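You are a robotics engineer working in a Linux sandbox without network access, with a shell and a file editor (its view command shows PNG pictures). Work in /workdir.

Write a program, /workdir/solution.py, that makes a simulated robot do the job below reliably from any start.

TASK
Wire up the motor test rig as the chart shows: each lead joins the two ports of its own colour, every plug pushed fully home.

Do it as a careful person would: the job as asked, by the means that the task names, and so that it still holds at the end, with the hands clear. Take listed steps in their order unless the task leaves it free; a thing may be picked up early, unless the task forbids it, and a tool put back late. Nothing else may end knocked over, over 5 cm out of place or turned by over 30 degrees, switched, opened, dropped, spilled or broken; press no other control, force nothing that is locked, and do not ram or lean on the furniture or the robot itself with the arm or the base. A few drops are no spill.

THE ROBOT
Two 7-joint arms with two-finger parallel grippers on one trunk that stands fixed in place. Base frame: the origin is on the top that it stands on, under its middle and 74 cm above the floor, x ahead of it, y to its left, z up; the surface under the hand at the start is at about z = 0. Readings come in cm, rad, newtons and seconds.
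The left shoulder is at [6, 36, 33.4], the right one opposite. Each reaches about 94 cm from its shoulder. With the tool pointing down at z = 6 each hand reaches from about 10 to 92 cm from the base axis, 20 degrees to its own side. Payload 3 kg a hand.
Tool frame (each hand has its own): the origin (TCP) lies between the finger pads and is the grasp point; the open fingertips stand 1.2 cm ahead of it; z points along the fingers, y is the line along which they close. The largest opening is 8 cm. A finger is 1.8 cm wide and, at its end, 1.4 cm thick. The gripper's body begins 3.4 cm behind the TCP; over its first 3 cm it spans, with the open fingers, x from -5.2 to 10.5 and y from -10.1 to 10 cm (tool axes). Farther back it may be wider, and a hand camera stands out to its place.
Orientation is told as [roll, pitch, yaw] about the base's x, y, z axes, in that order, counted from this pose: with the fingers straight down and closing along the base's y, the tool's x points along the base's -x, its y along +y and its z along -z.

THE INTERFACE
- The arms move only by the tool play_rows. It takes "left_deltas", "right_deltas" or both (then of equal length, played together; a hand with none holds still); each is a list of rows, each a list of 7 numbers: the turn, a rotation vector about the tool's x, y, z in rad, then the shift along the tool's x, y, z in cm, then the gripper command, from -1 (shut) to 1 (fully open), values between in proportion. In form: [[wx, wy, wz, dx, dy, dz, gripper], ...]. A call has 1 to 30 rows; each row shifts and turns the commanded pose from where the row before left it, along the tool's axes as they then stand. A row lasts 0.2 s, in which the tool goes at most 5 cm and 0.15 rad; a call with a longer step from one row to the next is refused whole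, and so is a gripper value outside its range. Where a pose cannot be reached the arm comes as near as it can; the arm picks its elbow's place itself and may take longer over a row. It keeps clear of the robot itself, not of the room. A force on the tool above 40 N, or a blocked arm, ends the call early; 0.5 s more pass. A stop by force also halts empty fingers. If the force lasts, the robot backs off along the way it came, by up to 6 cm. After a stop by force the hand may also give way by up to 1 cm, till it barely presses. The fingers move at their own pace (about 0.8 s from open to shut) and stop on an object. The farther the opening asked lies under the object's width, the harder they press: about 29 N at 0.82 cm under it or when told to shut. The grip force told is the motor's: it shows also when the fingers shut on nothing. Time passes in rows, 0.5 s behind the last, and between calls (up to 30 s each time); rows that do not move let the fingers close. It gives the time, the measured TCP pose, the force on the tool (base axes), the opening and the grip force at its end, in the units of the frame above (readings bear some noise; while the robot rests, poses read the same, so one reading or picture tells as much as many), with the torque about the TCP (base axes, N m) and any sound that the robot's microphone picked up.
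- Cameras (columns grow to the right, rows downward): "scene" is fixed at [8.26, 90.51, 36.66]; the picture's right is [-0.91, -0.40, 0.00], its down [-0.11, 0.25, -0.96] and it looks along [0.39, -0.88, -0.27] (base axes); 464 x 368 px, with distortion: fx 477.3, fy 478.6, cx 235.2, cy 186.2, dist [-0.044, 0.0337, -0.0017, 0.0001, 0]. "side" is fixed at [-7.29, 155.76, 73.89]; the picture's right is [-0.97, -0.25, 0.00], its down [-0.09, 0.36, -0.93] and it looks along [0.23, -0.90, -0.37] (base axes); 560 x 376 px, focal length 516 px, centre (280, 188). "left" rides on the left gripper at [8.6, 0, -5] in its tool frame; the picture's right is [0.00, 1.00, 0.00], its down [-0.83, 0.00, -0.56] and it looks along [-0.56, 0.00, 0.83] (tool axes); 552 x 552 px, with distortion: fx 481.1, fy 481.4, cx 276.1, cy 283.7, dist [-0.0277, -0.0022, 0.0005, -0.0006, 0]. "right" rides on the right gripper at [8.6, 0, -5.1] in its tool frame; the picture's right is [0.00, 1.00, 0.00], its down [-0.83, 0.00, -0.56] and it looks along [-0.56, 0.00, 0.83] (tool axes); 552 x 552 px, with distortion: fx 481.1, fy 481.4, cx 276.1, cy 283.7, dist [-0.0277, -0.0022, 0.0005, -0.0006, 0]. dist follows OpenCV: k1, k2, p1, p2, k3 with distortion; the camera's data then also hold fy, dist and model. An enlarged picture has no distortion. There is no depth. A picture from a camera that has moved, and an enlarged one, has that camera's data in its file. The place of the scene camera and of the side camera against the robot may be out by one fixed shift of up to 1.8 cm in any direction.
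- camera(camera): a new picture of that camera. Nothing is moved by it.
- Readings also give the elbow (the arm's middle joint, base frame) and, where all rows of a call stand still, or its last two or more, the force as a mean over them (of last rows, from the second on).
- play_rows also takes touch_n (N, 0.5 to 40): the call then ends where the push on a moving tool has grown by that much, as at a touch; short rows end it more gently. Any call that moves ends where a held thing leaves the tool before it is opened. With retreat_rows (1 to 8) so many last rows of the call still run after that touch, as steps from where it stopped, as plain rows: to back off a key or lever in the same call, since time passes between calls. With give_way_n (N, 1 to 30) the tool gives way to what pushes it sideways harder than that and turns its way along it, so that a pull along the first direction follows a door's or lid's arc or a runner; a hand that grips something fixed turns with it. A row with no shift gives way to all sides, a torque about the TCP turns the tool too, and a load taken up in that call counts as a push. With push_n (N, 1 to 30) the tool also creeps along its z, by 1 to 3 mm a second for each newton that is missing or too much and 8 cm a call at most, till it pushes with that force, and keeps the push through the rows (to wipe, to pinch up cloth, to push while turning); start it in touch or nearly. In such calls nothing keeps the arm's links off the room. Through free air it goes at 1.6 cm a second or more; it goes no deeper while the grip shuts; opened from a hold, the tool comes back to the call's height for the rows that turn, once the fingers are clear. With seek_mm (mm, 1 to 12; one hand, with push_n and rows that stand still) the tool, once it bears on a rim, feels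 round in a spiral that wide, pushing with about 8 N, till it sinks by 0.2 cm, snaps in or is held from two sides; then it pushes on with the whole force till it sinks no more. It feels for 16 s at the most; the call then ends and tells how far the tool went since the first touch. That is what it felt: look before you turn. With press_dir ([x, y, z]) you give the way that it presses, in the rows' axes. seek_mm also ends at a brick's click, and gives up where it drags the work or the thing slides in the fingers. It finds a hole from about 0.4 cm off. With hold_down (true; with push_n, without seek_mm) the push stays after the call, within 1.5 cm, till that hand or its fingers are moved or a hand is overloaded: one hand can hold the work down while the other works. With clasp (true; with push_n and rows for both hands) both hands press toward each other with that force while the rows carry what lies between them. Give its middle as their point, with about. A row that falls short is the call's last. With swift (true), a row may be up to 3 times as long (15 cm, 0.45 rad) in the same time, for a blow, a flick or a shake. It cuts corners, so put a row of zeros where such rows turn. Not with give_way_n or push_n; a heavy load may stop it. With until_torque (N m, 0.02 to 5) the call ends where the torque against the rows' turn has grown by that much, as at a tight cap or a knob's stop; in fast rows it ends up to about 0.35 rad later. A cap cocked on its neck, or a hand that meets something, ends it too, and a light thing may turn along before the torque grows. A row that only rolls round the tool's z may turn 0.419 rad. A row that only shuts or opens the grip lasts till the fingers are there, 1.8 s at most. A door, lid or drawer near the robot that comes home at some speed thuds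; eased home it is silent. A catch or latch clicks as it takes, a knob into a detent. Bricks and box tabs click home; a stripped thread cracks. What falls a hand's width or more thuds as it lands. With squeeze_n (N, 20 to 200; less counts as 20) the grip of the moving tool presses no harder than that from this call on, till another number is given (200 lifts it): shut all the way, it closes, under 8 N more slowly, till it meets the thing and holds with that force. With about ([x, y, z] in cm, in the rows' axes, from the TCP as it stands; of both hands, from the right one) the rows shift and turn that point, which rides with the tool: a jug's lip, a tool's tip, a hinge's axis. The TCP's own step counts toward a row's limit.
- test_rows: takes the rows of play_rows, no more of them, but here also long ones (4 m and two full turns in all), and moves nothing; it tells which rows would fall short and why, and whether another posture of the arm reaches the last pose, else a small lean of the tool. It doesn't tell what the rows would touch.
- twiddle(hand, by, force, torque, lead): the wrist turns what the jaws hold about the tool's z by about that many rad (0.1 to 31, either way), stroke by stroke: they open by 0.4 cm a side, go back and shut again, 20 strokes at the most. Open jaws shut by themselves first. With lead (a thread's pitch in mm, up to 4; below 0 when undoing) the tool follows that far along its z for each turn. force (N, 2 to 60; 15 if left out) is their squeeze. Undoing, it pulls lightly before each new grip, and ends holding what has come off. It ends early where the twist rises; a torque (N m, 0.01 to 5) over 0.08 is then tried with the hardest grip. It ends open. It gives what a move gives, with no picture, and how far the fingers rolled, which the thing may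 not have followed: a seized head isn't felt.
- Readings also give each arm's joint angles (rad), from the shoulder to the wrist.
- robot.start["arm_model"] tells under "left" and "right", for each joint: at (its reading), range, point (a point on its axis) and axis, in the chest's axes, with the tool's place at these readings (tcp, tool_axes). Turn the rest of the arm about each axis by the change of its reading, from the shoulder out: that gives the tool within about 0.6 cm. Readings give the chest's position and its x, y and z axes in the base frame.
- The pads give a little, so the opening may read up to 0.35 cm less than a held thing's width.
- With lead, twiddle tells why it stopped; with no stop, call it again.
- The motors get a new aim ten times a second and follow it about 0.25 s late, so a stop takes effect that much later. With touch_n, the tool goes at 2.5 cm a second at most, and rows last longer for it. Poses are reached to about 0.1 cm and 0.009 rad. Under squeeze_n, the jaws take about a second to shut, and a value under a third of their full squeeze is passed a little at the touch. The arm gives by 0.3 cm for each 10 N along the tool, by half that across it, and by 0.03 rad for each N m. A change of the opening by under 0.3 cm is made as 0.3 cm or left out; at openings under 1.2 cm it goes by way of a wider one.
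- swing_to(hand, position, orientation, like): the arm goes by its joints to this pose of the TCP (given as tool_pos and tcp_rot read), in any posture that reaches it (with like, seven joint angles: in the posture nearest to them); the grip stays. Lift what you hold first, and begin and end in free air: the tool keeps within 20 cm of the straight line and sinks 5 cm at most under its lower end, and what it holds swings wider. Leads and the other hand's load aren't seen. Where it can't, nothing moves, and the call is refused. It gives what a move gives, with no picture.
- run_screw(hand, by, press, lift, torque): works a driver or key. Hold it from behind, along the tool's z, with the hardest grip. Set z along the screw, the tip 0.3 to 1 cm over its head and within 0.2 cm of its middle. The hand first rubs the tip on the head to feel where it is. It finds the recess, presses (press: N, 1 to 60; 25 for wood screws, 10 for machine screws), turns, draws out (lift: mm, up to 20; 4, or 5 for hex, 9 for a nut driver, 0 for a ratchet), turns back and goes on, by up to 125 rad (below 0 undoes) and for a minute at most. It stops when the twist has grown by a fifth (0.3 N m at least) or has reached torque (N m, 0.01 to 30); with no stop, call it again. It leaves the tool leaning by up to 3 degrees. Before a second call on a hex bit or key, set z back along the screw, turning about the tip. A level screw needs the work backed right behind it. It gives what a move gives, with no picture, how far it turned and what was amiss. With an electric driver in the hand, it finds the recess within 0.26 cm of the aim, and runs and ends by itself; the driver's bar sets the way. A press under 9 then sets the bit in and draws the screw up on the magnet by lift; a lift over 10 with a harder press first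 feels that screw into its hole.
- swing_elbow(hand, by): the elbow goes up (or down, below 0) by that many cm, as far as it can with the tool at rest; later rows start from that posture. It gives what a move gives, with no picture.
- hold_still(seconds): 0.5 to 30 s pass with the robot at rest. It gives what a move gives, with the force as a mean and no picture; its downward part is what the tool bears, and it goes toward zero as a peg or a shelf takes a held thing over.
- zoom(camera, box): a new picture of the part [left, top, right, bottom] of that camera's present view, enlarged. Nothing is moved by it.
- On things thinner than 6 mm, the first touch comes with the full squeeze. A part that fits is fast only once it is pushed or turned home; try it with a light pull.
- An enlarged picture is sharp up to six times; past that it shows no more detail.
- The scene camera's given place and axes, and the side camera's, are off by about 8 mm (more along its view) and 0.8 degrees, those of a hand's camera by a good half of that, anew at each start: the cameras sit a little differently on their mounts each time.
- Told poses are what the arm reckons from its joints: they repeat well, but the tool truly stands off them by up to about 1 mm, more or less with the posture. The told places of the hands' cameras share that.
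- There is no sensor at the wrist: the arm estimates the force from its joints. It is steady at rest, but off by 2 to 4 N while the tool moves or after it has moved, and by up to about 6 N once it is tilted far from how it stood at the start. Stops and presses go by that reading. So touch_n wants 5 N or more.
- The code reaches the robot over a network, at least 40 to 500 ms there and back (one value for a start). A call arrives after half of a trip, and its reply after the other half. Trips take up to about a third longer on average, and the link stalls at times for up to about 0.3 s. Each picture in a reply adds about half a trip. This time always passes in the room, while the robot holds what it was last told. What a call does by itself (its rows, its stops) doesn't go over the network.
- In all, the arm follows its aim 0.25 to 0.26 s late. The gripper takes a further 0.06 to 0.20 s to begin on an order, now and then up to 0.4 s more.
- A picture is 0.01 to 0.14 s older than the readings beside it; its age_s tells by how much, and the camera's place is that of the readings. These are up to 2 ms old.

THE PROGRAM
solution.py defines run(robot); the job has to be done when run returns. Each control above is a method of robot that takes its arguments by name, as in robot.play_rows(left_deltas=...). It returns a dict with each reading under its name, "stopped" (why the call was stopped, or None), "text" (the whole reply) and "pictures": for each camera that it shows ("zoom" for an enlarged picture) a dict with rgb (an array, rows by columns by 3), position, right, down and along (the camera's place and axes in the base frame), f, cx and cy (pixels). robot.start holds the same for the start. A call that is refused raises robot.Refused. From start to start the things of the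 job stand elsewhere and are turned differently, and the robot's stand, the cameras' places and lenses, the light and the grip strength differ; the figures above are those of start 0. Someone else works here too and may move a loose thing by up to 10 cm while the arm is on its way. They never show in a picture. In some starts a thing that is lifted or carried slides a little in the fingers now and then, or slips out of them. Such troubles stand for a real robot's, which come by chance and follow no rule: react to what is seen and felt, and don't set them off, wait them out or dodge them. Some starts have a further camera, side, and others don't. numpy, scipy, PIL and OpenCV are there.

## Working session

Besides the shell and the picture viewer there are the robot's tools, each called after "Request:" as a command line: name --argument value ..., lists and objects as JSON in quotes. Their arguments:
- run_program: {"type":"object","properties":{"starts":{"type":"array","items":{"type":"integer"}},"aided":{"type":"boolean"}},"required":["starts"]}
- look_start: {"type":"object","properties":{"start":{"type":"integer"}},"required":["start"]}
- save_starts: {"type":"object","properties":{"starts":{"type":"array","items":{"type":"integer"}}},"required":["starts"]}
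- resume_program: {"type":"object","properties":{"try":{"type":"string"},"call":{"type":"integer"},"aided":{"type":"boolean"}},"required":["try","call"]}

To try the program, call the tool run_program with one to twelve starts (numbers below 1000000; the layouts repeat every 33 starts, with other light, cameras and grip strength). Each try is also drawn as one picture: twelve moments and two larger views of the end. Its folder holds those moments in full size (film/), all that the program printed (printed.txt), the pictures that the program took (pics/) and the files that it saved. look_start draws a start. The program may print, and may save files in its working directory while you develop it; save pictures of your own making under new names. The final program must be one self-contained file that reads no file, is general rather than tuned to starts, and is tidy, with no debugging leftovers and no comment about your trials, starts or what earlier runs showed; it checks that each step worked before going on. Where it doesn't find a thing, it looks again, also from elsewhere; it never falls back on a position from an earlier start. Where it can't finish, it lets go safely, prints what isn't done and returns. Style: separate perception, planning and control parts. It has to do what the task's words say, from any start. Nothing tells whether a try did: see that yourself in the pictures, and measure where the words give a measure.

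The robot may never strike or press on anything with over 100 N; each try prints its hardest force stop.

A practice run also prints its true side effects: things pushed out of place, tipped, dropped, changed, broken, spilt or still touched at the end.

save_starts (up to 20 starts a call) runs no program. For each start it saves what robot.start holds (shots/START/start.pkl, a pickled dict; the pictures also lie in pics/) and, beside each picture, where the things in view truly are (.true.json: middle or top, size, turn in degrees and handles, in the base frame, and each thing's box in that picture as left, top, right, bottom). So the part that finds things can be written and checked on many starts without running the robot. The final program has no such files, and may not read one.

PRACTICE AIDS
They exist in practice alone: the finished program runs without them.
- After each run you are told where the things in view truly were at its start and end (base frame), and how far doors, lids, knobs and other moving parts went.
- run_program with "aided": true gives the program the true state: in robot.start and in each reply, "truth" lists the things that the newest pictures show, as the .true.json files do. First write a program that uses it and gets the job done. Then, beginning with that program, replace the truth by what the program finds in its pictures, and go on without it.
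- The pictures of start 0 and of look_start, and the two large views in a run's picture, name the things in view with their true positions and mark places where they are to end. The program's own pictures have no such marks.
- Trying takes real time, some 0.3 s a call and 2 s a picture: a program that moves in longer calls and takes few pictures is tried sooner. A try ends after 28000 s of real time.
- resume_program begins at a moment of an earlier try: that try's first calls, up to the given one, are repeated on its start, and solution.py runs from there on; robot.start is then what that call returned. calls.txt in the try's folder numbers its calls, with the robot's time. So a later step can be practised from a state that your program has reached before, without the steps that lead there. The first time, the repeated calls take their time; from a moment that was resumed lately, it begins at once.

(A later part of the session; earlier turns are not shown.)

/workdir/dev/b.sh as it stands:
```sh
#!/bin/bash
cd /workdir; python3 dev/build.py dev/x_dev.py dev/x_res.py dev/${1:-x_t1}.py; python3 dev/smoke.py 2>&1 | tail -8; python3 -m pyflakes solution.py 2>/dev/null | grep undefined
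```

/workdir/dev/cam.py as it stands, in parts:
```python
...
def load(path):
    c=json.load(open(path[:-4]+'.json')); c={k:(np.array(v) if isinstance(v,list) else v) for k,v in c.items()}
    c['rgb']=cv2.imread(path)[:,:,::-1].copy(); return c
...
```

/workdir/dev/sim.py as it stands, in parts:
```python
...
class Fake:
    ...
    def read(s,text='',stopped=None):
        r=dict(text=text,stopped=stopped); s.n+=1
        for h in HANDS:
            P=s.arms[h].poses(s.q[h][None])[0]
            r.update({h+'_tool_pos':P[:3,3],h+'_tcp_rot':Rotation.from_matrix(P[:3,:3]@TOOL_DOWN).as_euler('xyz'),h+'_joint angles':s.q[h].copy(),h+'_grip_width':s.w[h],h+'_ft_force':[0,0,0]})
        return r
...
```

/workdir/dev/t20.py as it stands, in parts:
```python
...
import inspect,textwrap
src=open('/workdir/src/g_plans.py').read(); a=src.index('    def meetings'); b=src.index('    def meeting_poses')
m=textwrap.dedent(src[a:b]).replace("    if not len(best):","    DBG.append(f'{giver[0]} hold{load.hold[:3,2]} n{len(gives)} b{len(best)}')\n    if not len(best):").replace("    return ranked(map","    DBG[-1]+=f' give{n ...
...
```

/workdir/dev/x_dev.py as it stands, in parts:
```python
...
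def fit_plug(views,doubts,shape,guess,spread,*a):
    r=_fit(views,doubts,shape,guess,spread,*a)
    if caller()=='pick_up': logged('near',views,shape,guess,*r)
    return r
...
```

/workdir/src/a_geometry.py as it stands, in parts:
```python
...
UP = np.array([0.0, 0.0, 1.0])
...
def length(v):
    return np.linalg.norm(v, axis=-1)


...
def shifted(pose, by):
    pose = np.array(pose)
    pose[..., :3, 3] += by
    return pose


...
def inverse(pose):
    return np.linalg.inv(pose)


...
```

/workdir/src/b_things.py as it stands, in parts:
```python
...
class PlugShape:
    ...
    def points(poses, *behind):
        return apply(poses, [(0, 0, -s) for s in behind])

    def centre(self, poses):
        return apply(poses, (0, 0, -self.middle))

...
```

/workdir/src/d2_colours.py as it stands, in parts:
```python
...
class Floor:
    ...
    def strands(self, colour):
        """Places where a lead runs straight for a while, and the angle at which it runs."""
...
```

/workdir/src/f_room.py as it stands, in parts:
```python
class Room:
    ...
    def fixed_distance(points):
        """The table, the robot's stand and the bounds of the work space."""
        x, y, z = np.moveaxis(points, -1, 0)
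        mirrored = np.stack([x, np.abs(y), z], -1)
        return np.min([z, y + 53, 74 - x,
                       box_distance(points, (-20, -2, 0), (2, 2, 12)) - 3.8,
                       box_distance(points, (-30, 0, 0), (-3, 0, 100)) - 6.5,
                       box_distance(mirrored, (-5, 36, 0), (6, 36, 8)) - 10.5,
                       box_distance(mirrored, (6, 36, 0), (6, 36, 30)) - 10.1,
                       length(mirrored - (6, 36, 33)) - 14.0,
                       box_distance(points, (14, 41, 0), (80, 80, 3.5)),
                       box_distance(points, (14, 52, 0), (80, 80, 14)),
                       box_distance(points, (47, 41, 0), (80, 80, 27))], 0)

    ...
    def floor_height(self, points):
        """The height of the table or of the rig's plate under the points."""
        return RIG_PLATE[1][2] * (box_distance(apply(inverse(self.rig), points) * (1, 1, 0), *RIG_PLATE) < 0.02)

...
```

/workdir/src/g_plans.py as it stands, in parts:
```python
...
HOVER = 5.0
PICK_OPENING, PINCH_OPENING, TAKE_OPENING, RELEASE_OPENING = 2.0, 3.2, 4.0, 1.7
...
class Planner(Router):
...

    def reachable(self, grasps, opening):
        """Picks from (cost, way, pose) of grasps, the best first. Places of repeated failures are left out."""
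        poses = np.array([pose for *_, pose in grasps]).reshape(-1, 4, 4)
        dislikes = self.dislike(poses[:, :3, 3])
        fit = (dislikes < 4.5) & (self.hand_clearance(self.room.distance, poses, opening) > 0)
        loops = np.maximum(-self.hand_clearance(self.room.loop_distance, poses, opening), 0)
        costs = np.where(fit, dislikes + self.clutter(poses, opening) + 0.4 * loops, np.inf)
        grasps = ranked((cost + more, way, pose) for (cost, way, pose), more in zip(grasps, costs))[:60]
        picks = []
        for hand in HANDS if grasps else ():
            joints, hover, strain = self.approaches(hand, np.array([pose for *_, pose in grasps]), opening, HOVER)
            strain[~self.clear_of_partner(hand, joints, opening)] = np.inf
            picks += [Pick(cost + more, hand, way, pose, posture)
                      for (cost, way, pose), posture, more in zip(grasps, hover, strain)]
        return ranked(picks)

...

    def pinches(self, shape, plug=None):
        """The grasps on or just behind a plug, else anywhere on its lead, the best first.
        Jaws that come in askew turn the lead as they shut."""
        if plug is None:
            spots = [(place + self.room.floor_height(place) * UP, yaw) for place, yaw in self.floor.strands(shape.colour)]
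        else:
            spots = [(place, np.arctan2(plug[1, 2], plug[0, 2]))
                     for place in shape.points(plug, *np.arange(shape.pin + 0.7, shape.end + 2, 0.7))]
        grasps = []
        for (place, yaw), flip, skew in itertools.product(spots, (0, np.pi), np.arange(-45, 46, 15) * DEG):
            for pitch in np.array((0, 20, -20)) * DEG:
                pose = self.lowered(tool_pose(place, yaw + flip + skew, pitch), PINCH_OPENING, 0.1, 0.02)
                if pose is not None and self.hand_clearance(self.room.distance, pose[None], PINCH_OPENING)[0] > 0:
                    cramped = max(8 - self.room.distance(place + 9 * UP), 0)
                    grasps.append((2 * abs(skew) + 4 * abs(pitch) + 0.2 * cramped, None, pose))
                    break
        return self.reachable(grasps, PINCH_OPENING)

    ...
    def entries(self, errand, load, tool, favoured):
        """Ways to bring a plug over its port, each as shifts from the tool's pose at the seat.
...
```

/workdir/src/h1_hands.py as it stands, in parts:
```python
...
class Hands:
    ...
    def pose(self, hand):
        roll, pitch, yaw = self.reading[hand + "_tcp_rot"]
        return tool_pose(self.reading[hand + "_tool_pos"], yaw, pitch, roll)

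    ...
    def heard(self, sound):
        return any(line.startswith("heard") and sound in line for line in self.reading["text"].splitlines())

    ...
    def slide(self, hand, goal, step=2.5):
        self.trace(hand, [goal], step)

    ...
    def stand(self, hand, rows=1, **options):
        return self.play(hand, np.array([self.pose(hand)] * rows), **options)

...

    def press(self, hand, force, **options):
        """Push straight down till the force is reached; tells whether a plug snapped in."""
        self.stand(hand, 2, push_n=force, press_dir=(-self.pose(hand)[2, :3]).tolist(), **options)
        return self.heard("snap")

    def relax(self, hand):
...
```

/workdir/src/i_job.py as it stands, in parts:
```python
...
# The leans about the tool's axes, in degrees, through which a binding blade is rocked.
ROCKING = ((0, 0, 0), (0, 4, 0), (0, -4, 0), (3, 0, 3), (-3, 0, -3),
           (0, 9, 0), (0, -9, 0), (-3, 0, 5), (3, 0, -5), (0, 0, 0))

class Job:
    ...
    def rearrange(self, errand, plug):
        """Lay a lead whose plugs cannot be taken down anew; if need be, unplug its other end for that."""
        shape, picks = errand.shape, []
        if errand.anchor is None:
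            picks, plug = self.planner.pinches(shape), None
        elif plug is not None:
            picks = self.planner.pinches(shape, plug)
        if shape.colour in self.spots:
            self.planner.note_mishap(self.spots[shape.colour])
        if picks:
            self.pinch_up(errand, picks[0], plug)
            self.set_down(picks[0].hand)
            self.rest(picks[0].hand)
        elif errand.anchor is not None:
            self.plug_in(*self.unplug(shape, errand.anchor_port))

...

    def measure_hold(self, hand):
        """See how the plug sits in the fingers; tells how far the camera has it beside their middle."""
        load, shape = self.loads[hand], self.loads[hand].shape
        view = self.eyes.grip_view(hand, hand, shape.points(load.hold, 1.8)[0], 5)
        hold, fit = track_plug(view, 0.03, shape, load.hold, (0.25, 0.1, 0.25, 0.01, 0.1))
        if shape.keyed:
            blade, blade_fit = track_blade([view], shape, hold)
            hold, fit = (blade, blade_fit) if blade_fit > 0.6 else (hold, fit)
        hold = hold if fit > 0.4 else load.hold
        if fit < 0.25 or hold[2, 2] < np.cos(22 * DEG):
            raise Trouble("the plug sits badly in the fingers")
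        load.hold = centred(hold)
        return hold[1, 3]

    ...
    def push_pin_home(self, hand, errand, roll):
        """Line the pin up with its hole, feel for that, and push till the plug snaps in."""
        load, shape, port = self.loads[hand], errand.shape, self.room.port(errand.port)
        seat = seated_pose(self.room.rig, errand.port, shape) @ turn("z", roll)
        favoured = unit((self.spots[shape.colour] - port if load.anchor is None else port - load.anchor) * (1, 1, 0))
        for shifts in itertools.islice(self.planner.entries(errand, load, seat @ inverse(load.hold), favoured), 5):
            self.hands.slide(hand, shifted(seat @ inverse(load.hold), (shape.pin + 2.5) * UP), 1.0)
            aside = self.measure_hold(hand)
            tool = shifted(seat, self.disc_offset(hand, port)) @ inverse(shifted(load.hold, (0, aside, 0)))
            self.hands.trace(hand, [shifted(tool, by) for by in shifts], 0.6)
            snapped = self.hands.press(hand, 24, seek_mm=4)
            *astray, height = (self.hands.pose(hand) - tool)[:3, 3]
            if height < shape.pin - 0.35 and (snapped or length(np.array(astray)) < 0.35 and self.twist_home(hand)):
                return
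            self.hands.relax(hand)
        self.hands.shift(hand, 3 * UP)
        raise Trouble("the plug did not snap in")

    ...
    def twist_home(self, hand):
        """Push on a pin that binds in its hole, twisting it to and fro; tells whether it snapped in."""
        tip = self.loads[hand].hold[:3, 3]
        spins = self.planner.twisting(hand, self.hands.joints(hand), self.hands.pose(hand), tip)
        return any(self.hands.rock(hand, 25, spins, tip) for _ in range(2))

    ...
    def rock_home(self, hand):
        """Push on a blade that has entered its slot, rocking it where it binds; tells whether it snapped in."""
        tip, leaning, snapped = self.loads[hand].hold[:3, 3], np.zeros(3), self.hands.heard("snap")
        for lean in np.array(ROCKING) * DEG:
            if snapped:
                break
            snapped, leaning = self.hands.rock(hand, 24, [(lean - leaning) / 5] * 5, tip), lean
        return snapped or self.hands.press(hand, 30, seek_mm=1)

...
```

```bash
cd /workdir && python3 - <<'E'
import re
def sub(f,a,b):
    s=open(f).read(); assert s.count(a)==1,(f,a,s.count(a)); open(f,'w').write(s.replace(a,b))
sub('src/h1_hands.py','''    def press(self, hand, force, **options):
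        """Push straight down till the force is reached; tells whether a plug snapped in."""
        self.stand(hand, 2, push_n=force, press_dir=(-self.pose(hand)[2, :3]).tolist(), **options)
        return self.heard("snap")
''','''    def press(self, hand, force, rows=2, **options):
        """Push straight down till the force is reached; tells whether a plug snapped in."""
        self.stand(hand, rows, push_n=force, press_dir=(-self.pose(hand)[2, :3]).tolist(), **options)
        return self.heard("snap")

    def ease_in(self, hand, force):
        """Press, and give way sideways so that the plug does not bind."""
        return self.press(hand, force, 8, give_way_n=2)
''')
sub('src/i_job.py','''    def measure_hold(self, hand):
        """See how the plug sits in the fingers; tells how far the camera has it beside their middle."""''','''    def measure_hold(self, hand, untouched=False):
        """See how the plug sits in the fingers; tells how far the camera has it beside their middle."""''')
sub('src/i_job.py','''            hold, fit = (blade, blade_fit) if blade_fit > 0.6 else (hold, fit)
''','''            hold, fit = (blade, blade_fit) if blade_fit > 0.6 else (hold, fit)
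        elif untouched:
            same, (same_fit,) = fit_plug([view], [0.03], shape, load.hold, (0.05, 0.1, 0.15, 0.01, 0.01))
            hold, fit = (same, same_fit) if same_fit > fit - 0.02 else (hold, fit)
''')
sub('src/i_job.py','''        for shifts in itertools.islice(self.planner.entries(errand, load, seat @ inverse(load.hold), favoured), 5):
            self.hands.slide(hand, shifted(seat @ inverse(load.hold), (shape.pin + 2.5) * UP), 1.0)
            aside = self.measure_hold(hand)
''','''        for tried, shifts in zip(range(5), self.planner.entries(errand, load, seat @ inverse(load.hold), favoured)):
            self.hands.slide(hand, shifted(seat @ inverse(load.hold), (shape.pin + 2.5) * UP), 1.0)
            aside = self.measure_hold(hand, untouched=not tried)
''')
sub('src/i_job.py','''            snapped = self.hands.press(hand, 24, seek_mm=4)
            *astray, height = (self.hands.pose(hand) - tool)[:3, 3]
            if height < shape.pin - 0.35 and (snapped or length(np.array(astray)) < 0.35 and self.twist_home(hand)):
                return
''','''            snapped = self.hands.press(hand, 10, seek_mm=4)
            *astray, height = (self.hands.pose(hand) - tool)[:3, 3]
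            entered = height < shape.pin - 0.25 and length(np.array(astray)) < 0.45
            if entered and (snapped or self.hands.ease_in(hand, 24) or self.twist_home(hand)):
                return
''')
sub('src/i_job.py','''        tip, leaning, snapped = self.loads[hand].hold[:3, 3], np.zeros(3), self.hands.heard("snap")
''','''        tip, leaning = self.loads[hand].hold[:3, 3], np.zeros(3)
        snapped = self.hands.heard("snap") or self.hands.ease_in(hand, 24)
''')
sub('src/i_job.py','''ROCKING = ((0, 0, 0), (0, 4, 0), (0, -4, 0), (3, 0, 3), (-3, 0, -3),
           (0, 9, 0), (0, -9, 0), (-3, 0, 5), (3, 0, -5), (0, 0, 0))''','''ROCKING = ((0, 4, 0), (0, -4, 0), (3, 0, 3), (-3, 0, -3), (0, 9, 0), (0, -9, 0), (-3, 0, 5), (3, 0, -5), (0, 0, 0))''')
sub('src/i_job.py','''            picks, plug = self.planner.pinches(shape), None
        elif plug is not None:
            picks = self.planner.pinches(shape, plug)
''','''            picks, plug = self.planner.pinches(self.planner.on_lead(shape, plug)), None
        elif plug is not None:
            picks = self.planner.pinches(self.planner.at_plug(shape, plug))
''')
sub('src/g_plans.py','''    def pinches(self, shape, plug=None):
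        """The grasps on or just behind a plug, else anywhere on its lead, the best first.
        Jaws that come in askew turn the lead as they shut."""
        if plug is None:
            spots = [(place + self.room.floor_height(place) * UP, yaw) for place, yaw in self.floor.strands(shape.colour)]
        else:
            spots = [(place, np.arctan2(plug[1, 2], plug[0, 2]))
                     for place in shape.points(plug, *np.arange(shape.pin + 0.7, shape.end + 2, 0.7))]
        grasps = []
''','''    def on_lead(self, shape, plug):
        """(place, yaw) of spots anywhere on a loose lead, of which this may be a plug."""
        return [(place + self.room.floor_height(place) * UP, yaw) for place, yaw in self.floor.strands(shape.colour)
                if plug is None or length(place - shape.centre(plug)) < 15]

    @staticmethod
    def at_plug(shape, plug):
        """(place, yaw) of spots on and just behind a plug."""
        return [(place, np.arctan2(plug[1, 2], plug[0, 2]))
                for place in shape.points(plug, *np.arange(shape.pin + 0.7, shape.end + 2, 0.7))]

    def pinches(self, spots):
        """The grasps of a lead at these spots, the best first. Jaws that come in askew turn it as they shut."""
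        grasps = []
''')
sub('src/g_plans.py','''        return self.reachable(grasps, PINCH_OPENING)''','''        return self.reachable(grasps, PINCH_OPENING, 3)''')
sub('src/g_plans.py','''    def reachable(self, grasps, opening):''','''    def reachable(self, grasps, opening, back=HOVER):''')
sub('src/g_plans.py','''np.array([pose for *_, pose in grasps]), opening, HOVER)''','''np.array([pose for *_, pose in grasps]), opening, back)''')
sub('src/f_room.py','''(-3, 0, 100)) - 6.5''','''(-3, 0, 100)) - 5.5''')
E
grep -n "pinches" dev/*.py | head; cat dev/t40.py | head -30; sed -n 275,310p src/g_plans.py; dev/b.sh
```

```text
dev/st2.py:4:    u=P.pinches(sh,plug)
exec(open('/workdir/dev/st.py').read().split('if __name__')[0])
S,P,sh=load_state('061_start6',0)
st=P.floor.strands('white'); st=[(p,y) for p,y in st if p[0]<8 and 7<p[1]<23]; print(len(st))
G=[]
for (place,yaw),flip,skew,pitch,bank in itertools.product(st,(0,np.pi),np.arange(-45,46,15)*DEG,np.array((0,20,-20,40,-40))*DEG,(0,)):
    pose=P.lowered(tool_pose(place,yaw+flip+skew,pitch),PINCH_OPENING,0.1,0.02)
    if pose is not None and P.hand_clearance(P.room.distance,pose[None],PINCH_OPENING)[0]>0: G.append((pose,skew/DEG,pitch/DEG))
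print(len(G)); T=np.array([g[0] for g in G])
for h in HANDS:
    q,c=P.arms[h].postures(T); rc=P.room_clearance(h,q,3.2,False); j,hv,s=P.approaches(h,T,3.2,HOVER); cp=P.clear_of_partner(h,j,3.2)
    print(h,'ik',np.isfinite(c).sum(),'room',(np.isfinite(c)&(rc>.3)).sum(),'appr',np.isfinite(s).sum(),'partner',(np.isfinite(s)&cp).sum())
    for i in cheapest(np.where(cp,s,np.inf),5): print('  ',T[i,:3,3],G[i][1:],round(s[i],1),round(rc[i],1))
    C,R=P.arms[h].balls(q,3.2); D=(P.room.distance(C)-R); D[:,:FINGER_BALLS]=9; D[:,-1]=9
    for i in np.argsort(-np.where(np.isfinite(c),rc,-99))[:8]:
        k=D[i].argmin(); print('     ',T[i,:2,3],np.round(G[i][1:]),'z',T[i,:3,2],'rc',round(rc[i],1),'ball',k-len(R),C[i,k],R[k],'q',q[i])
        return self.reachable(grasps, PINCH_OPENING, 3)

    def useful_picks(self, errand, plug, curl):
        """The grasps from which the plug can be brought to its port, the best first."""
        picks, tried = [], set()
        takers = {hand: self.takers_grip(other(hand), errand) for hand in HANDS}
        for pick in self.picks(errand.shape, plug):
            if (pick.hand, pick.way[0]) not in tried and takers[pick.hand]:
                tried.add((pick.hand, pick.way[0]))
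                load = Load(errand.shape, inverse(pick.pose) @ plug, errand.anchor, curl @ pick.pose[:3, :3])
                share, _, joints = self.lift(pick.hand, pick.hover, pick.pose, load)
                for meeting in self.meetings(pick.hand, joints, load, errand, *takers[pick.hand], tries=30)[:1]:
                    picks.append(pick._replace(cost=pick.cost + 6 * (1 - share) + meeting.cost))
        return ranked(picks)

    # --- plugging in -------------------------------------------------------------------------------

    def errand(self, shape, port, anchor_port):
        """The cable should keep off the open ports, and tend to where the lead's other plug is to be."""
        place, anchor = self.room.port(port), None if anchor_port is None else self.room.port(anchor_port)
        roots = np.array([place] if anchor is None else [place, (place + anchor) / 2])
        cables = (roots[:, None, None] + np.arange(2, 8)[:, None, None] * BEARINGS).reshape(-1, len(BEARINGS), 3)
        curls = sum(np.maximum(1 - length((cables - self.room.port(index))[..., :2]).min(0) / 3, 0)
                    for index in range(len(PORTS)) if index != port and index not in self.room.seated)
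        if anchor is not None:
            return Errand(shape, port, anchor_port, anchor, None, curls + np.maximum(BEARINGS @ unit(place - anchor), 0))
        layings = self.layings(shape, port)
        curls = curls + np.array([laying_costs(layings, curl).min() for curl in BEARINGS])
        return Errand(shape, port, None, None, layings, curls)

    def insertions(self, hand, errand, hold, rolls, near=None, curl=None, play=-0.15):
        """The ways to push a held plug home that leave the fingers so much play, the best first."""
        seat = seated_pose(self.room.rig, errand.port, errand.shape)
        poses = np.array([seat @ turn("z", roll) @ inverse(hold) for roll in rolls])
        fingers = self.finger_clearance(poses, RELEASE_OPENING)
        rolls, poses, fingers = (np.array(column)[fingers > play] for column in (rolls, poses, fingers))
smoke ok: first call play_rows
```

Request:
run_program --starts '[1,3,4,6,9,13,14,15]' --aided true

```text
start 1: the program ran to its end; ended at 1644 s after 980 calls; force stops 1, the hardest at 40 N; side effects: none; picture: runs/073_start1/film.png
truly, at the start (base frame, cm): red lead middle [42.9, 31.4, 0.3]; red plug middle [40.0, 24.0, 0.6], turned 177.0 degrees; red plug middle [44.4, 23.6, 0.6], turned 177.0 degrees; black lead middle [33.9, 35.1, 0.3]; black plug middle [31.3, 27.6, 0.6], turned 178.0 degrees; black plug middle [35.7, 27.4, 0.6], turned 179.0 degrees; blue lead middle [46.0, -26.4, 0.3]; blue plug middle [40.6, -20.5, 0.6], turned -151.0 degrees; blue plug middle [44.6, -18.6, 0.6], turned -152.0 degrees; yellow lead middle [34.2, -24.7, 0.3]; yellow plug middle [31.9, -17.0, 0.6], turned -178.0 degrees; yellow plug middle [36.3, -17.0, 0.6], turned -178.0 degrees; orange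 lead middle [13.0, -16.0, 0.3]; orange plug middle [14.7, -8.3, 0.6], turned 153.0 degrees; orange plug middle [18.6, -10.4, 0.6], turned 153.0 degrees; white lead middle [10.3, 18.0, 0.3]
truly, at the end (base frame, cm): red lead middle [35.0, 12.0, 7.3]; red plug middle [29.2, 13.1, 4.0], turned -86.0 degrees; red plug middle [36.2, 6.9, 3.7], turned 93.0 degrees; black lead middle [34.2, 11.9, 8.0]; black plug middle [39.7, 6.9, 3.7], turned 89.0 degrees; black plug middle [29.2, 15.5, 4.0], turned 57.0 degrees; blue lead middle [43.6, -1.3, 8.9]; blue plug middle [40.5, -5.6, 3.7], turned -44.0 degrees; blue plug middle [40.5, 0.3, 3.7], turned -179.0 degrees; yellow lead middle [37.9, -3.7, 4.9]; yellow plug middle [37.7, -5.6, 3.7], turned -165.0 degrees; yellow plug middle [37.7, 0.3, 3.7], turned 92.0 degrees; orange lead middle [37.8, -2.4, 8.7]; orange plug middle [34.9, 0.3, 3.7], turned -104.0 degrees; orange plug middle [34.9, -5.6, 3.7], turned 153.0 degrees; white lead middle [31.0, 0.4, 8.7]
12 cpu 99 #277 yellow: a plug is out of its port again / #596 red: right hand did not get there (stopped in row 8 (right h / #827 black: plug sits badly in fingers / #908 black: no loose plug was found [(9, 0.21), (8, -0.13)]

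start 3: the program ran to its end; ended at 1614 s after 912 calls; force stops 0; side effects: none; picture: runs/073_start3/film.png
truly, at the start (base frame, cm): red lead middle [41.1, 31.3, 0.3]; red plug middle [39.1, 23.6, 0.6], turned -176.0 degrees; red plug middle [43.5, 23.8, 0.6], turned -176.0 degrees; black lead middle [33.2, 30.3, 0.3]; black plug middle [31.4, 22.5, 0.6], turned -175.0 degrees; black plug middle [35.8, 22.8, 0.6], turned -174.0 degrees; blue lead middle [41.5, -28.4, 0.3]; blue plug middle [39.9, -20.6, 0.6], turned 178.0 degrees; blue plug middle [44.3, -20.9, 0.6], turned 177.0 degrees; yellow lead middle [33.5, -26.2, 0.3]; yellow plug middle [31.2, -18.6, 0.6], turned -177.0 degrees; yellow plug middle [35.6, -18.5, 0.6], turned -177.0 degrees; orange lead middle [20.8, -21.4, 0.3]; orange plug middle [21.1, -13.4, 0.6], turned 163.0 degrees; orange plug middle [25.3, -14.8, 0.6], turned 163.0 degrees; white lead middle [25.7, 34.6, 0.3]
truly, at the end (base frame, cm): red lead middle [31.3, 9.9, 7.2]; red plug middle [29.2, 13.1, 4.0], turned -89.0 degrees; red plug middle [36.2, 6.9, 3.7], turned -85.0 degrees; black lead middle [33.6, 10.1, 6.7]; black plug middle [39.8, 6.9, 3.7], turned 45.0 degrees; black plug middle [29.2, 15.5, 4.0], turned 16.0 degrees; blue lead middle [43.8, -2.5, 9.0]; blue plug middle [40.5, -5.6, 3.7], turned -61.0 degrees; blue plug middle [40.5, 0.3, 3.7], turned 151.0 degrees; yellow lead middle [40.4, -0.7, 7.9]; yellow plug middle [37.7, -5.6, 3.7], turned -75.0 degrees; yellow plug middle [37.7, 0.3, 3.7], turned 95.0 degrees; orange lead middle [37.6, -2.1, 9.1]; orange plug middle [34.9, 0.3, 3.7], turned 179.0 degrees; orange plug middle [34.9, -5.6, 3.7], turned 134.0 degrees; white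 lead middle [30.8, 0.3, 7.9]
12 cpu 92 #699 red: NG [(3, -0.33), (5, -0.21), (8, -0.28), (7, -0.14), (11, -0.27), (6, 0.15), (7, -0.28)]

start 4: the program ran to its end; ended at 1853 s after 1071 calls; force stops 4, the hardest at 40 N; side effects: none; picture: runs/073_start4/film.png
truly, at the start (base frame, cm): red lead middle [39.4, 29.4, 0.3]; red plug middle [40.5, 21.6, 0.6], turned -153.0 degrees; red plug middle [44.6, 23.4, 0.6], turned -153.0 degrees; black lead middle [31.4, 32.9, 0.3]; black plug middle [29.5, 25.1, 0.6], turned -176.0 degrees; black plug middle [33.9, 25.3, 0.6], turned -175.0 degrees; blue lead middle [55.3, -20.6, 0.3]; blue plug middle [50.1, -14.4, 0.6], turned -154.0 degrees; blue plug middle [54.1, -12.6, 0.6], turned -154.0 degrees; yellow lead middle [39.1, -27.3, 0.3]; yellow plug middle [33.7, -21.5, 0.6], turned -152.0 degrees; yellow plug middle [37.6, -19.5, 0.6], turned -152.0 degrees; orange lead middle [22.4, -19.0, 0.3]; orange plug middle [18.3, -12.2, 0.6], turned -163.0 degrees; orange plug middle [22.6, -11.1, 0.6], turned -163.0 degrees; white lead middle [18.7, 20.8, 0.3]
truly, at the end (base frame, cm): red lead middle [35.1, 9.0, 8.7]; red plug middle [29.2, 13.1, 4.0], turned -75.0 degrees; red plug middle [36.2, 6.9, 3.7], turned 46.0 degrees; black lead middle [34.4, 10.3, 10.2]; black plug middle [39.8, 6.9, 3.7], turned -151.0 degrees; black plug middle [29.2, 15.5, 4.0], turned 15.0 degrees; blue lead middle [43.3, -1.0, 8.7]; blue plug middle [40.5, -5.6, 3.7], turned -3.0 degrees; blue plug middle [40.5, 0.3, 3.7], turned 179.0 degrees; yellow lead middle [38.9, -0.1, 7.2]; yellow plug middle [37.7, -5.6, 3.7], turned 43.0 degrees; yellow plug middle [37.7, 0.3, 3.7], turned -176.0 degrees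; orange lead middle [37.4, -0.5, 7.9]; orange plug middle [34.9, -5.6, 3.7], turned -18.0 degrees; orange plug middle [34.9, 0.3, 3.7], turned 92.0 degrees; white lead middle [31.2, 0.3, 8.0]
12 cpu 104 #383 orange: plug sits badly in fingers / #426 orange: grasp missed / #987 black: left hand did not get there (out of reach) [(2, -0.16)]

start 6: the program ran to its end; ended at 2354 s after 1297 calls; force stops 0; side effects: none; picture: runs/073_start6/film.png
truly, at the start (base frame, cm): red lead middle [39.9, 30.4, 0.3]; red plug middle [34.0, 25.1, 0.6], turned 150.0 degrees; red plug middle [37.8, 22.8, 0.6], turned 150.0 degrees; black lead middle [21.2, 28.3, 0.3]; black plug middle [21.3, 20.3, 0.6], turned -162.0 degrees; black plug middle [25.5, 21.5, 0.6], turned -161.0 degrees; blue lead middle [31.5, -24.9, 0.3]; blue plug middle [28.8, -17.3, 0.6], turned -174.0 degrees; blue plug middle [33.2, -17.1, 0.6], turned -175.0 degrees; yellow lead middle [23.3, -22.3, 0.3]; yellow plug middle [19.9, -15.1, 0.6], turned -169.0 degrees; yellow plug middle [24.3, -14.4, 0.6], turned -169.0 degrees; orange lead middle [6.9, -20.8, 0.3]; orange plug middle [2.9, -13.9, 0.6], turned -164.0 degrees; orange plug middle [7.2, -12.8, 0.6], turned -164.0 degrees; white lead middle [4.4, 17.3, 0.3]
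truly, at the end (base frame, cm): red lead middle [24.3, 10.1, 5.7]; red plug middle [19.2, 13.1, 4.0], turned 101.0 degrees; red plug middle [26.2, 6.9, 3.7], turned -78.0 degrees; black lead middle [23.6, 9.9, 8.1]; black plug middle [19.2, 15.5, 4.0], turned 165.0 degrees; black plug middle [29.8, 6.9, 3.7], turned -119.0 degrees; blue lead middle [33.7, -1.9, 6.3]; blue plug middle [30.5, -5.6, 3.7], turned -61.0 degrees; blue plug middle [30.5, 0.3, 3.7], turned 134.0 degrees; yellow lead middle [30.0, -1.1, 7.6]; yellow plug middle [27.7, -5.6, 3.7], turned -92.0 degrees; yellow plug middle [27.7, 0.3, 3.7], turned 134.0 degrees; orange lead middle [39.7, 20.1, 1.2]; orange plug middle [35.6, 24.2, 0.6], turned 53.0 degrees; orange plug middle [47.8, 17.3, 0.7], turned -69.0 degrees; white lead middle [4.4, 17.3, 0.3]
8 cpu 211 #288 orange: NG / #389 orange: NG / #472 orange: plug did not snap in / #534 orange: no loose plug was found / #548 white: there is no way to lead / #570 white: NG / #587 white: NG / #605 white: there is no way to lead / #756 red: plug did not snap in / #859 black: left hand did not get there (out of reach) / #904 black: NG / #940 black: NG / #1092 orange: something is in fingers' way / #1137 orange: NG / #1145 orange: a plug is out of its port again / #1165 orange: left arm was stopped (stopped (left hand): arm was b / #1179 orange: left arm was stopped (stopped (left hand): arm was b / #1215 white: there is no way to lead / #1238 white: NG / #1256 white: there is no way to lead / #1278 whi [(4, 0.15), (10, -0.13)]

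start 9: the program ran to its end; ended at 1607 s after 1016 calls; force stops 1, the hardest at 40 N; side effects: none; picture: runs/073_start9/film.png
truly, at the start (base frame, cm): red lead middle [45.2, 30.4, 0.3]; red plug middle [40.6, 24.0, 0.6], turned 163.0 degrees; red plug middle [44.7, 22.5, 0.6], turned 163.0 degrees; black lead middle [33.8, 32.9, 0.3]; black plug middle [30.5, 25.6, 0.6], turned 173.0 degrees; black plug middle [34.8, 25.0, 0.6], turned 174.0 degrees; blue lead middle [41.8, -29.0, 0.3]; blue plug middle [42.9, -21.6, 0.6], turned 156.0 degrees; blue plug middle [45.2, -21.8, 0.6], turned 171.0 degrees; yellow lead middle [34.9, -26.1, 0.3]; yellow plug middle [32.1, -18.3, 0.6], turned -170.0 degrees; yellow plug middle [36.6, -18.6, 0.6], turned -174.0 degrees; orange lead middle [20.7, -20.9, 0.3]; orange plug middle [16.7, -13.9, 0.6], turned -164.0 degrees; orange plug middle [21.0, -12.9, 0.6], turned -165.0 degrees; white lead middle [18.2, 20.9, 0.3]
truly, at the end (base frame, cm): red lead middle [32.2, 8.1, 5.9]; red plug middle [29.2, 13.1, 4.0], turned -134.0 degrees; red plug middle [36.2, 6.9, 3.7], turned 32.0 degrees; black lead middle [34.7, 13.1, 7.8]; black plug middle [29.2, 15.5, 4.0], turned 161.0 degrees; black plug middle [39.8, 6.9, 3.7], turned -91.0 degrees; blue lead middle [43.0, -4.0, 9.0]; blue plug middle [40.5, -5.6, 3.7], turned -58.0 degrees; blue plug middle [40.5, 0.3, 3.7], turned 89.0 degrees; yellow lead middle [39.9, -2.6, 5.3]; yellow plug middle [37.7, -5.6, 3.7], turned -46.0 degrees; yellow plug middle [37.7, 0.3, 3.7], turned 88.0 degrees; orange lead middle [33.0, -0.7, 6.0]; orange plug middle [34.9, -5.6, 3.7], turned -15.0 degrees; orange plug middle [34.9, 0.3, 3.7], turned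 0.0 degrees; white lead middle [29.8, 5.7, 7.3]
12 cpu 116 #64 blue: something is in fingers' way / #98 blue: something is in fingers' way / #135 blue: grasp missed / #185 blue: NG / #679 red: NG / #713 red: NG [(1, -0.25), (10, 0.13), (7, -0.18)]

start 13: the program ran to its end; ended at 2055 s after 1090 calls; force stops 1, the hardest at 40 N; side effects: none; picture: runs/073_start13/film.png
truly, at the start (base frame, cm): red lead middle [43.9, 34.7, 0.3]; red plug middle [39.2, 28.3, 0.6], turned 163.0 degrees; red plug middle [43.4, 26.8, 0.6], turned 163.0 degrees; black lead middle [34.6, 28.2, 0.3]; black plug middle [32.5, 20.5, 0.6], turned -178.0 degrees; black plug middle [36.9, 20.6, 0.6], turned -177.0 degrees; blue lead middle [42.8, -29.5, 0.3]; blue plug middle [40.3, -21.9, 0.6], turned -176.0 degrees; blue plug middle [44.8, -21.8, 0.6], turned 95.0 degrees; yellow lead middle [43.6, -23.2, 0.3]; yellow plug middle [41.1, -15.7, 0.6], turned -176.0 degrees; yellow plug middle [45.5, -15.5, 0.6], turned -176.0 degrees; orange lead middle [25.0, -26.3, 0.3]; orange plug middle [21.2, -19.3, 0.6], turned -166.0 degrees; orange plug middle [25.5, -18.4, 0.6], turned -166.0 degrees; white lead middle [11.1, 18.6, 0.3]
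truly, at the end (base frame, cm): red lead middle [34.8, 11.4, 8.9]; red plug middle [29.2, 13.1, 4.0], turned -89.0 degrees; red plug middle [36.2, 6.9, 3.7], turned 74.0 degrees; black lead middle [35.9, 12.4, 7.2]; black plug middle [39.8, 6.9, 3.7], turned -19.0 degrees; black plug middle [29.2, 15.5, 4.0], turned 2.0 degrees; blue lead middle [39.7, -2.6, 4.4]; blue plug middle [40.5, 0.3, 3.7], turned -32.0 degrees; blue plug middle [40.5, -5.6, 3.7], turned 152.0 degrees; yellow lead middle [41.0, -2.5, 7.8]; yellow plug middle [37.7, 0.3, 3.7], turned -135.0 degrees; yellow plug middle [37.7, -5.6, 3.7], turned 166.0 degrees; orange lead middle [37.8, -3.7, 8.7]; orange plug middle [34.9, 0.3, 3.7], turned 179.0 degrees; orange plug middle [34.9, -5.6, 3.7], turned 91.0 degrees; white lead middle [28.4, 4.7, 6.8]
12 cpu 114 #145 blue: NG / #180 blue: NG / #374 orange: left hand did not get there (stopped in row 9 (left  / #466 orange: left hand did not get there (stopped in row 5 (left  / #676 white: left hand did not get there (stopped in row 2 (right  / #1004 black: left hand did not get there (out of reach) [(0, 0.14), (3, 0.18), (1, -0.19), (2, -0.17), (6, -0.23)]

start 14: the program ran to its end; ended at 1320 s after 820 calls; force stops 0; side effects: none; picture: runs/073_start14/film.png
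truly, at the start (base frame, cm): red lead middle [38.4, 34.8, 0.4]; red plug middle [40.5, 27.0, 0.6], turned -47.0 degrees; red plug middle [44.5, 29.8, 0.6], turned 45.0 degrees; black lead middle [36.9, 35.4, 0.5]; black plug middle [32.2, 28.8, 0.6], turned 153.0 degrees; black plug middle [36.1, 27.5, 0.6], turned 137.0 degrees; blue lead middle [41.6, -24.0, 0.3]; blue plug middle [38.9, -16.5, 0.6], turned -174.0 degrees; blue plug middle [43.3, -16.2, 0.6], turned -175.0 degrees; yellow lead middle [33.5, -27.0, 0.3]; yellow plug middle [30.0, -19.8, 0.6], turned -168.0 degrees; yellow plug middle [34.4, -19.0, 0.6], turned -168.0 degrees; orange lead middle [15.7, -18.0, 0.3]; orange plug middle [17.3, -10.2, 0.6], turned 154.0 degrees; orange plug middle [21.3, -12.3, 0.6], turned 154.0 degrees; white lead middle [15.2, 21.6, 0.3]
truly, at the end (base frame, cm): red lead middle [34.5, 11.6, 9.5]; red plug middle [29.2, 13.1, 4.0], turned -91.0 degrees; red plug middle [36.2, 6.9, 3.7], turned 77.0 degrees; black lead middle [35.8, 13.5, 8.8]; black plug middle [39.8, 7.0, 3.7], turned -45.0 degrees; black plug middle [29.2, 15.5, 4.0], turned -60.0 degrees; blue lead middle [43.6, -1.9, 7.7]; blue plug middle [40.5, -5.6, 3.7], turned -15.0 degrees; blue plug middle [40.5, 0.3, 3.7], turned 94.0 degrees; yellow lead middle [40.2, -1.3, 9.3]; yellow plug middle [37.7, -5.6, 3.7], turned -2.0 degrees; yellow plug middle [37.7, 0.3, 3.7], turned -180.0 degrees; orange lead middle [36.0, 0.3, 5.6]; orange plug middle [34.9, -5.6, 3.7], turned 1.0 degrees; orange plug middle [34.9, 0.3, 3.7], turned 90.0 degrees; white lead middle [31.9, 4.2, 5.2]
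12 cpu 91 #672 black: something is in fingers' way [(4, -0.3), (8, 0.23), (7, -0.14), (11, -0.2), (6, -0.27)]

start 15: the program ran to its end; ended at 1976 s after 1218 calls; force stops 3, the hardest at 52 N; side effects: none; picture: runs/073_start15/film.png
truly, at the start (base frame, cm): red lead middle [43.8, 28.8, 0.3]; red plug middle [41.6, 21.1, 0.6], turned -177.0 degrees; red plug middle [46.0, 21.1, 0.6], turned -177.0 degrees; black lead middle [20.4, 23.0, 0.3]; black plug middle [20.0, 15.1, 0.6], turned -165.0 degrees; black plug middle [24.2, 16.1, 0.6], turned -166.0 degrees; blue lead middle [45.7, -24.6, 0.3]; blue plug middle [42.5, -17.3, 0.6], turned -170.0 degrees; blue plug middle [46.9, -16.7, 0.6], turned -171.0 degrees; yellow lead middle [38.4, -26.4, 0.3]; yellow plug middle [32.9, -20.7, 0.6], turned -150.0 degrees; yellow plug middle [36.8, -18.6, 0.6], turned -150.0 degrees; orange lead middle [23.3, -23.7, 0.3]; orange plug middle [19.4, -16.8, 0.6], turned -165.0 degrees; orange plug middle [23.7, -15.7, 0.6], turned -165.0 degrees; white lead middle [20.1, 31.4, 0.3]
truly, at the end (base frame, cm): red lead middle [33.3, 12.2, 5.4]; red plug middle [29.2, 13.1, 4.0], turned 148.0 degrees; red plug middle [36.2, 6.9, 3.7], turned 166.0 degrees; black lead middle [36.0, 10.9, 7.0]; black plug middle [39.8, 6.9, 3.7], turned -32.0 degrees; black plug middle [29.2, 15.5, 4.0], turned 14.0 degrees; blue lead middle [43.8, -2.1, 8.6]; blue plug middle [40.5, -5.6, 3.7], turned -30.0 degrees; blue plug middle [40.5, 0.3, 3.7], turned 167.0 degrees; yellow lead middle [40.8, -1.2, 8.5]; yellow plug middle [37.7, -5.6, 3.7], turned -61.0 degrees; yellow plug middle [37.7, 0.3, 3.7], turned 135.0 degrees; orange lead middle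 [38.4, -7.8, 5.1]; orange plug middle [34.9, -5.6, 4.0], turned -52.0 degrees; orange plug middle [43.4, -7.6, 0.9], turned -39.0 degrees; white lead middle [31.4, 6.0, 6.2]
11 cpu 133 #330 orange: plug sits badly in fingers / #363 orange: NG / #384 orange: NG / #406 orange: NG / #508 white: something is in fingers' way / #543 white: something is in fingers' way / #587 white: NG / #746 red: NG / #884 black: grasp missed / #1005 orange: NG / #1095 orange: grasp missed / #1108 right hand did not get there (stopped in row 6 (right hand): / #1154 orange: plug sits badly in fingers / #1201 orange: NG [(1, -0.13), (9, -0.13), (8, 0.14), (11, 0.14)]
```

```bash
cd /workdir && cp -r src dev/bak/src_073 && cat dev/zs.py | head -20; python3 dev/zs.py 'runs/073*' | cut -c1-200 | head -30; python3 dev/ins.py 'runs/073*' 1 | cut -c1-220 | head -40; ls runs/073_start1
```

```text
exec(open('/workdir/dev/env.py').read())
import re
for d in sorted(glob.glob(f'/workdir/runs/{sys.argv[1]}')):
    rigs,V,seated=pickle.load(open(d+'/ports.pkl','rb')); F=pickle.load(open(d+'/fits.pkl','rb'))
    W=sorted([v for f in F for v in f['views']]+V,key=lambda v:v['n']); H={}
    for v in W:
        for t in v['truth'] or ():
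            p=length((apply(rigs['left'],PORT_PLACES)-t['centre'])[:,:2]); i=int(p.argmin()); z=round(t['centre'][2]-PORT_PLACES[i][2]-1.05,1)
            if 'plug' in t['name'] and p.min()<.5 and t['tilt']<20 and z<1.2 and (i not in H or H[i][-1][1]!=z): H.setdefault(i,[]).append((v['n'],z))
    print(d.split('/')[-1],{i:[(n,float(z)) for n,z in h] for i,h in H.items() if any(z>0 for _,z in h)})
[0, 0, 0]
calls.txt
film
film.png
fits.pkl
log.txt
pics
ports.pkl
printed.txt
solution.py
states.pkl
```

```bash
cd /workdir && python3 dev/zs.py '073*' | cut -c1-200 | head -30; python3 dev/ins.py '073*' 1 | cut -c1-220 | head -40; cat dev/ins.py | head -30; cat dev/fin.py | head
```

```text
073_start1 {1: [(218, 0.0), (238, 0.1), (339, 0.0)]}
073_start13 {}
073_start14 {}
073_start15 {2: [(1077, 0.1), (1092, 0.2), (1205, 0.3)]}
073_start3 {7: [(769, 0.3)]}
073_start4 {}
073_start6 {}
073_start9 {}
073_start1 blue>0 r #88 z4.3 t3 f0.86 S0.10 d0.07- | T-0.36!
073_start1 blue>3 l #142 z3.7 t-0 f0.84 S0.51 d0.25 | T0.08!
073_start1 yellow>1 r #199 z4.2 t4 f0.87 S0.23 d0.11 | T-0.28!F
073_start1 yellow>4 r #253 z3.9 t-1 f0.84 S0.44 d0.15 | T-0.08!
073_start1 yellow>1 r #316 z4.3 t8 f0.81 S0.57 d0.07 | T-0.09 | T-0.39!
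073_start1 orange>2 r #370 z4.6 t5 f0.91 S0.27 d0.05- | T-0.07!
073_start1 orange>5 l #426 z3.7 t-1 f0.74 S0.53 d0.26 | T0.12!
073_start1 red>10 l #654 z3.8 t3 f0.86 S0.39 d0.24 | T-0.26!
073_start1 red>7 l #709 z3.8 t2 f0.75 S0.42 d0.05- | T-0.07!
073_start1 black>11 r #769 z3.2 t14 f0.72 S0.41 d0.77 | #775 z3.4 t1 f0.71 S1.07 d0.50 | T0.11!
073_start1 black>6 l 
073_start1 black>11 r #892 z4.0 t-2 f0.75 S0.90 d0.22- | T0.16 | T-0.98!
073_start1 black>6 r #957 z3.7 t2 f0.82 S0.49 d0.13 | T-0.03!
073_start13 blue>0 r #86 z4.2 t3 f0.91 S0.48 d0.27 | T-0.22!
073_start13 blue>0 l #128 z4.3 t-1 f0.87 S0.28 d0.03- | T-0.38!
073_start13 blue>3 r #227 z3.8 t-4 f0.84 S0.62 d0.14 | T0.04!
073_start13 yellow>1 r #284 z4.2 t5 f0.91 S0.49 d0.20 | T-0.20!
073_start13 yellow>4 l #339 z3.8 t4 f0.88 S0.41 d0.24 | T-0.08!
073_start13 orange>2 r #430 z4.7 t3 f0.88 S0.42 d0.21 | T-0.18!
073_start13 orange>5 r #528 z3.5 t8 f0.78 S0.45 d0.18 | T0.06!
073_start13 red>10 r #847 z3.5 t1 f0.88 S0.44 d0.12 | T0.01!
073_start13 red>7 l #906 z3.8 t2 f0.83 S0.52 d0.05 | T0.03!
073_start13 black>11 r #964 z3.6 t1 f0.88 S0.56 d0.03 | T-0.12!
073_start13 black>6 l #1065 z3.6 t2 f0.84 S0.43 d0.16 | T0.11!
073_start14 blue>0 r #86 z4.2 t1 f0.85 S0.40 d0.16 | T-0.13!
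073_start14 blue>3 r #141 z3.7 t4 f0.89 S0.65 d0.23 | T0.10!
073_start14 yellow>1 r #198 z4.3 t5 f0.75 S0.46 d0.07 | T0.34 | T-0.39!
073_start14 yellow>4 l #255 z3.7 t4 f0.9 S0.64 d0.24 | T0.12!
073_start14 orange>2 r #312 z4.5 t7 f0.75 S0.63 d0.04 | T0.03!
073_start14 orange>5 r #368 z3.6 t2 f0.79 S0.57 d0.06 | T0.07!
073_start14 red>10 l #588 z3.6 t4 f0.82 S0.52 d0.08 | T-0.18!
073_start14 red>7 r #642 z3.6 t5 f0.88 S0.51 d0.14 | T0.00!
073_start14 black>11 r #735 z3.4 t10 f0.69 S1.02 d0.21 | T0.79 | T0.24!
073_start14 black>6 l #795 z3.6 t3 f0.86 S0.50 d0.22 | T0.13!
073_start15 blue>0 r #85 z4.4 t-1 f0.86 S0.26 d0.05- | T-0.28!
073_start15 blue>3 l #137 z3.5 t2 f0.78 S0.59 d0.16 | T0.10!
073_start15 yellow>1 r #195 z4.4 t0 f0.88 S0.33 d0.10 | T-0.29!
073_start15 yellow>4 r #250 z3.7 t1 f0.84 S0.56 d0.17 | T0.07!
073_start15 orange>2 r #303 z4.8 t4 f0.84 S0.17 d0.18- | T-0.10 | T-0.28 | T-0.28 | #312 z4.7 t1 f0.75 S0.35 d0.57- | #318 z4.6 t-0 f0.87 S-0.63 d0.70 | #324 z4.5 t11 f0.81 S0.71 d0.04- | T0.67 | T0.54 | T0.34
073_start15 red>10 r #703 z3.6 t4 f0.88 S0.39 d0.16 | T0.32 | T-0.32!
import re,sys,glob
tot=[0,0,0]
for f in sorted(glob.glob(f'/workdir/runs/{sys.argv[1]}/log.txt')):
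    cur=None; out=[]
    for l in open(f):
        if l.startswith('> push_pin_home'): cur=dict(name=l.split()[3],seq=[],hand=l.split()[2][0]); out.append(cur)
        elif l.startswith(('> push_on','TROUBLE')): cur=None
        elif cur is not None:
            if 'fit' in l and 'hold' in l: m=re.search(r'tip \[(.*?)\] tilt \[\s*(\S+)',l); cur['tip']=[float(x) for x in m[1].split()]; cur['tilt']=m[2].rstrip('.'); cur['fit']=l.split()[-1]
            m=re.match(r'\s+#(\d+) t\d+ play . \[(.*?)\]',l)
            if m:
                p=[float(x) for x in m[2].split()]
                if 'push_n' in l:
                    h=p[2]-cur['p'][2]+.4+1.38; k='S' if 'seek' in l else 'T'; d=((p[0]-cur['p'][0])**2+(p[1]-cur['p'][1])**2)**.5
                    cur['seq'].append((f"#{m[1]} z{cur['tip'][2]:.1f} t{cur['tilt']} f{cur['fit']} " if k=='S' else '')+f"{k}{h:.2f}"+(f' d{d:.2f}' if k=='S' else '')+('!' if 'snap' in l else '')+('F' if 'limit' in l else '')+('-' if k=='S' and 'sank' not in l else ''))
                else: cur['p']=p
    for c in out:
        k=0 if c['seq'] and '!' in c['seq'][0] else 1 if len(c['seq'])>1 and '!' in c['seq'][1] and c['seq'][1][0]=='T' else 2; tot[k]+=1
        if k>=int(sys.argv[2]): print(f.split('/')[-2],c['name'],c['hand'],' | '.join(c['seq'])[:230])
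print(tot)
exec(open('/workdir/dev/env.py').read())
for d in sorted(glob.glob(f'/workdir/runs/{sys.argv[1]}')):
    try: rigs,V,seated=pickle.load(open(d+'/ports.pkl','rb'))
    except Exception: continue
    T={}
    for v in V[-9:]:
        for t in v['truth'] or ():
            p=length((apply(rigs['left'],PORT_PLACES)-t['centre'])[:,:2])
            if 'plug' in t['name'] and p.min()<.7 and t['tilt']<20: T[int(p.argmin())]=t
    if V: print(d.split('/')[-1],' '.join(f"{i}:{T[i]['foot_top_z'][0]:.1f},{T[i]['centre'][2]:.1f},{T[i]['foot_top_z'][1]:.1f}" for i in sorted(T) if len(sys.argv)<3 or i in (8,9)),'| unseen',[int(i) for i in seated if i not in T],'open',[i for i in range(12) if i not in seated])
```

```bash
cd /workdir && sed -i "s/k=0 if c\['seq'\] and '!' in c\['seq'\]\[0\] else 1 if len(c\['seq'\])>1 and '!' in c\['seq'\]\[1\] and c\['seq'\]\[1\]\[0\]=='T' else 2/k=0 if any('!' in s for s in c['seq'][:2]) else 1 if len(c['seq'])>2 and '!' in c['seq'][2] and c['seq'][2][0]=='T' else 2/" dev/ins.py; python3 dev/ins.py '073*' 1 | cut -c5-260 | head -40; cat dev/t.py
```

```text
start1 yellow>1 r #316 z4.3 t8 f0.81 S0.57 d0.07 | T-0.09 | T-0.39!
start1 black>11 r #769 z3.2 t14 f0.72 S0.41 d0.77 | #775 z3.4 t1 f0.71 S1.07 d0.50 | T0.11!
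start1 black>6 l 
start1 black>11 r #892 z4.0 t-2 f0.75 S0.90 d0.22- | T0.16 | T-0.98!
start14 yellow>1 r #198 z4.3 t5 f0.75 S0.46 d0.07 | T0.34 | T-0.39!
start14 black>11 r #735 z3.4 t10 f0.69 S1.02 d0.21 | T0.79 | T0.24!
start15 orange>2 r #303 z4.8 t4 f0.84 S0.17 d0.18- | T-0.10 | T-0.28 | T-0.28 | #312 z4.7 t1 f0.75 S0.35 d0.57- | #318 z4.6 t-0 f0.87 S-0.63 d0.70 | #324 z4.5 t11 f0.81 S0.71 d0.04- | T0.67 | T0.54 | T0.34
start15 red>10 r #703 z3.6 t4 f0.88 S0.39 d0.16 | T0.32 | T-0.32!
start15 red>7 r #788 z3.7 t5 f0.89 S0.36 d0.12 | T0.02 | T-0.01!
start3 blue>0 r #86 z4.2 t6 f0.86 S0.60 d0.02 | T0.45 | T-0.22!
start3 orange>2 r #305 z4.6 t3 f0.79 S0.41 d0.27 | T0.28 | T-0.11!
start3 black>11 r #806 z3.7 t4 f0.9 S0.88 d0.08 | T0.83 | T0.60 | T0.28 | #815 z3.5 t3 f0.76 S0.64 d0.06 | T0.07!
start4 blue>0 r #89 z4.3 t1 f0.83 S0.32 d0.20 | T0.03 | T-0.98!
start4 orange>5 l #362 z3.5 t7 f0.77 S1.30 d0.11- | #368 z3.6 t11 f0.71 S0.86 d0.14- | T-0.06 | T-0.78F | T-0.77F | #377 z3.6 t18 f0.47 S0.88 d0.39 | T-0.53 | T-0.46 | T-0.46
start6 orange>5 r #437 z3.7 t-1 f0.65 S0.48 d0.32 | T0.25 | T-0.13 | T-0.15 | #446 z3.7 t4 f0.58 S0.84 d0.15- | T0.62 | T-0.02 | T-0.01 | #455 z3.5 t10 f0.51 S-0.02 d0.23 | T-0.11 | T-0.16 | T-0.17 | #464 z3.6 t16 f0.51 S-0.28 d0.40 | #470 z3.5 t20
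start6 red>7 r #721 z3.6 t5 f0.74 S1.36 d0.42 | #727 z3.7 t5 f0.76 S-0.92 d1.16 | #733 z3.5 t3 f0.61 S0.18 d0.31- | T0.10 | T0.12 | T0.13 | #742 z3.5 t0 f0.59 S0.28 d0.17- | T0.24 | T0.24 | T0.25 | #751 z3.4 t1 f0.57 S0.32 d0.25- | T0.28 | T0.25
start9 yellow>4 r #287 z3.9 t2 f0.85 S0.88 d0.06 | T0.79 | T0.09!
 11, 6]
#!/usr/bin/env python3
# t.py RUN call [before] [after] : log lines around a call
import sys,re
run,call=sys.argv[1],int(sys.argv[2]); b=int(sys.argv[3]) if len(sys.argv)>3 else 15; a=int(sys.argv[4]) if len(sys.argv)>4 else 2
on=False
for l in open(f'/workdir/runs/{run}/log.txt'):
    m=re.match(r'\s+#(\d+) ',l)
    if m:
        n=int(m.group(1)); on=call-b<=n<=call+a
    if on:
        l=re.sub(r' cpu \d+','',l.rstrip()); l=l.replace("{'push_n': 30, 'seek_mm': 4}",'PRESS').replace('it sank and bears again, or is held from two sides','sank').replace('(the readings are from after the stop)','')
        l=re.sub(r"\{'camera': '(\w)\w+'.*",r'\1',l); l=re.sub(r'\s+',' ',l).replace('[ ','[')
        print(l[:170])
```

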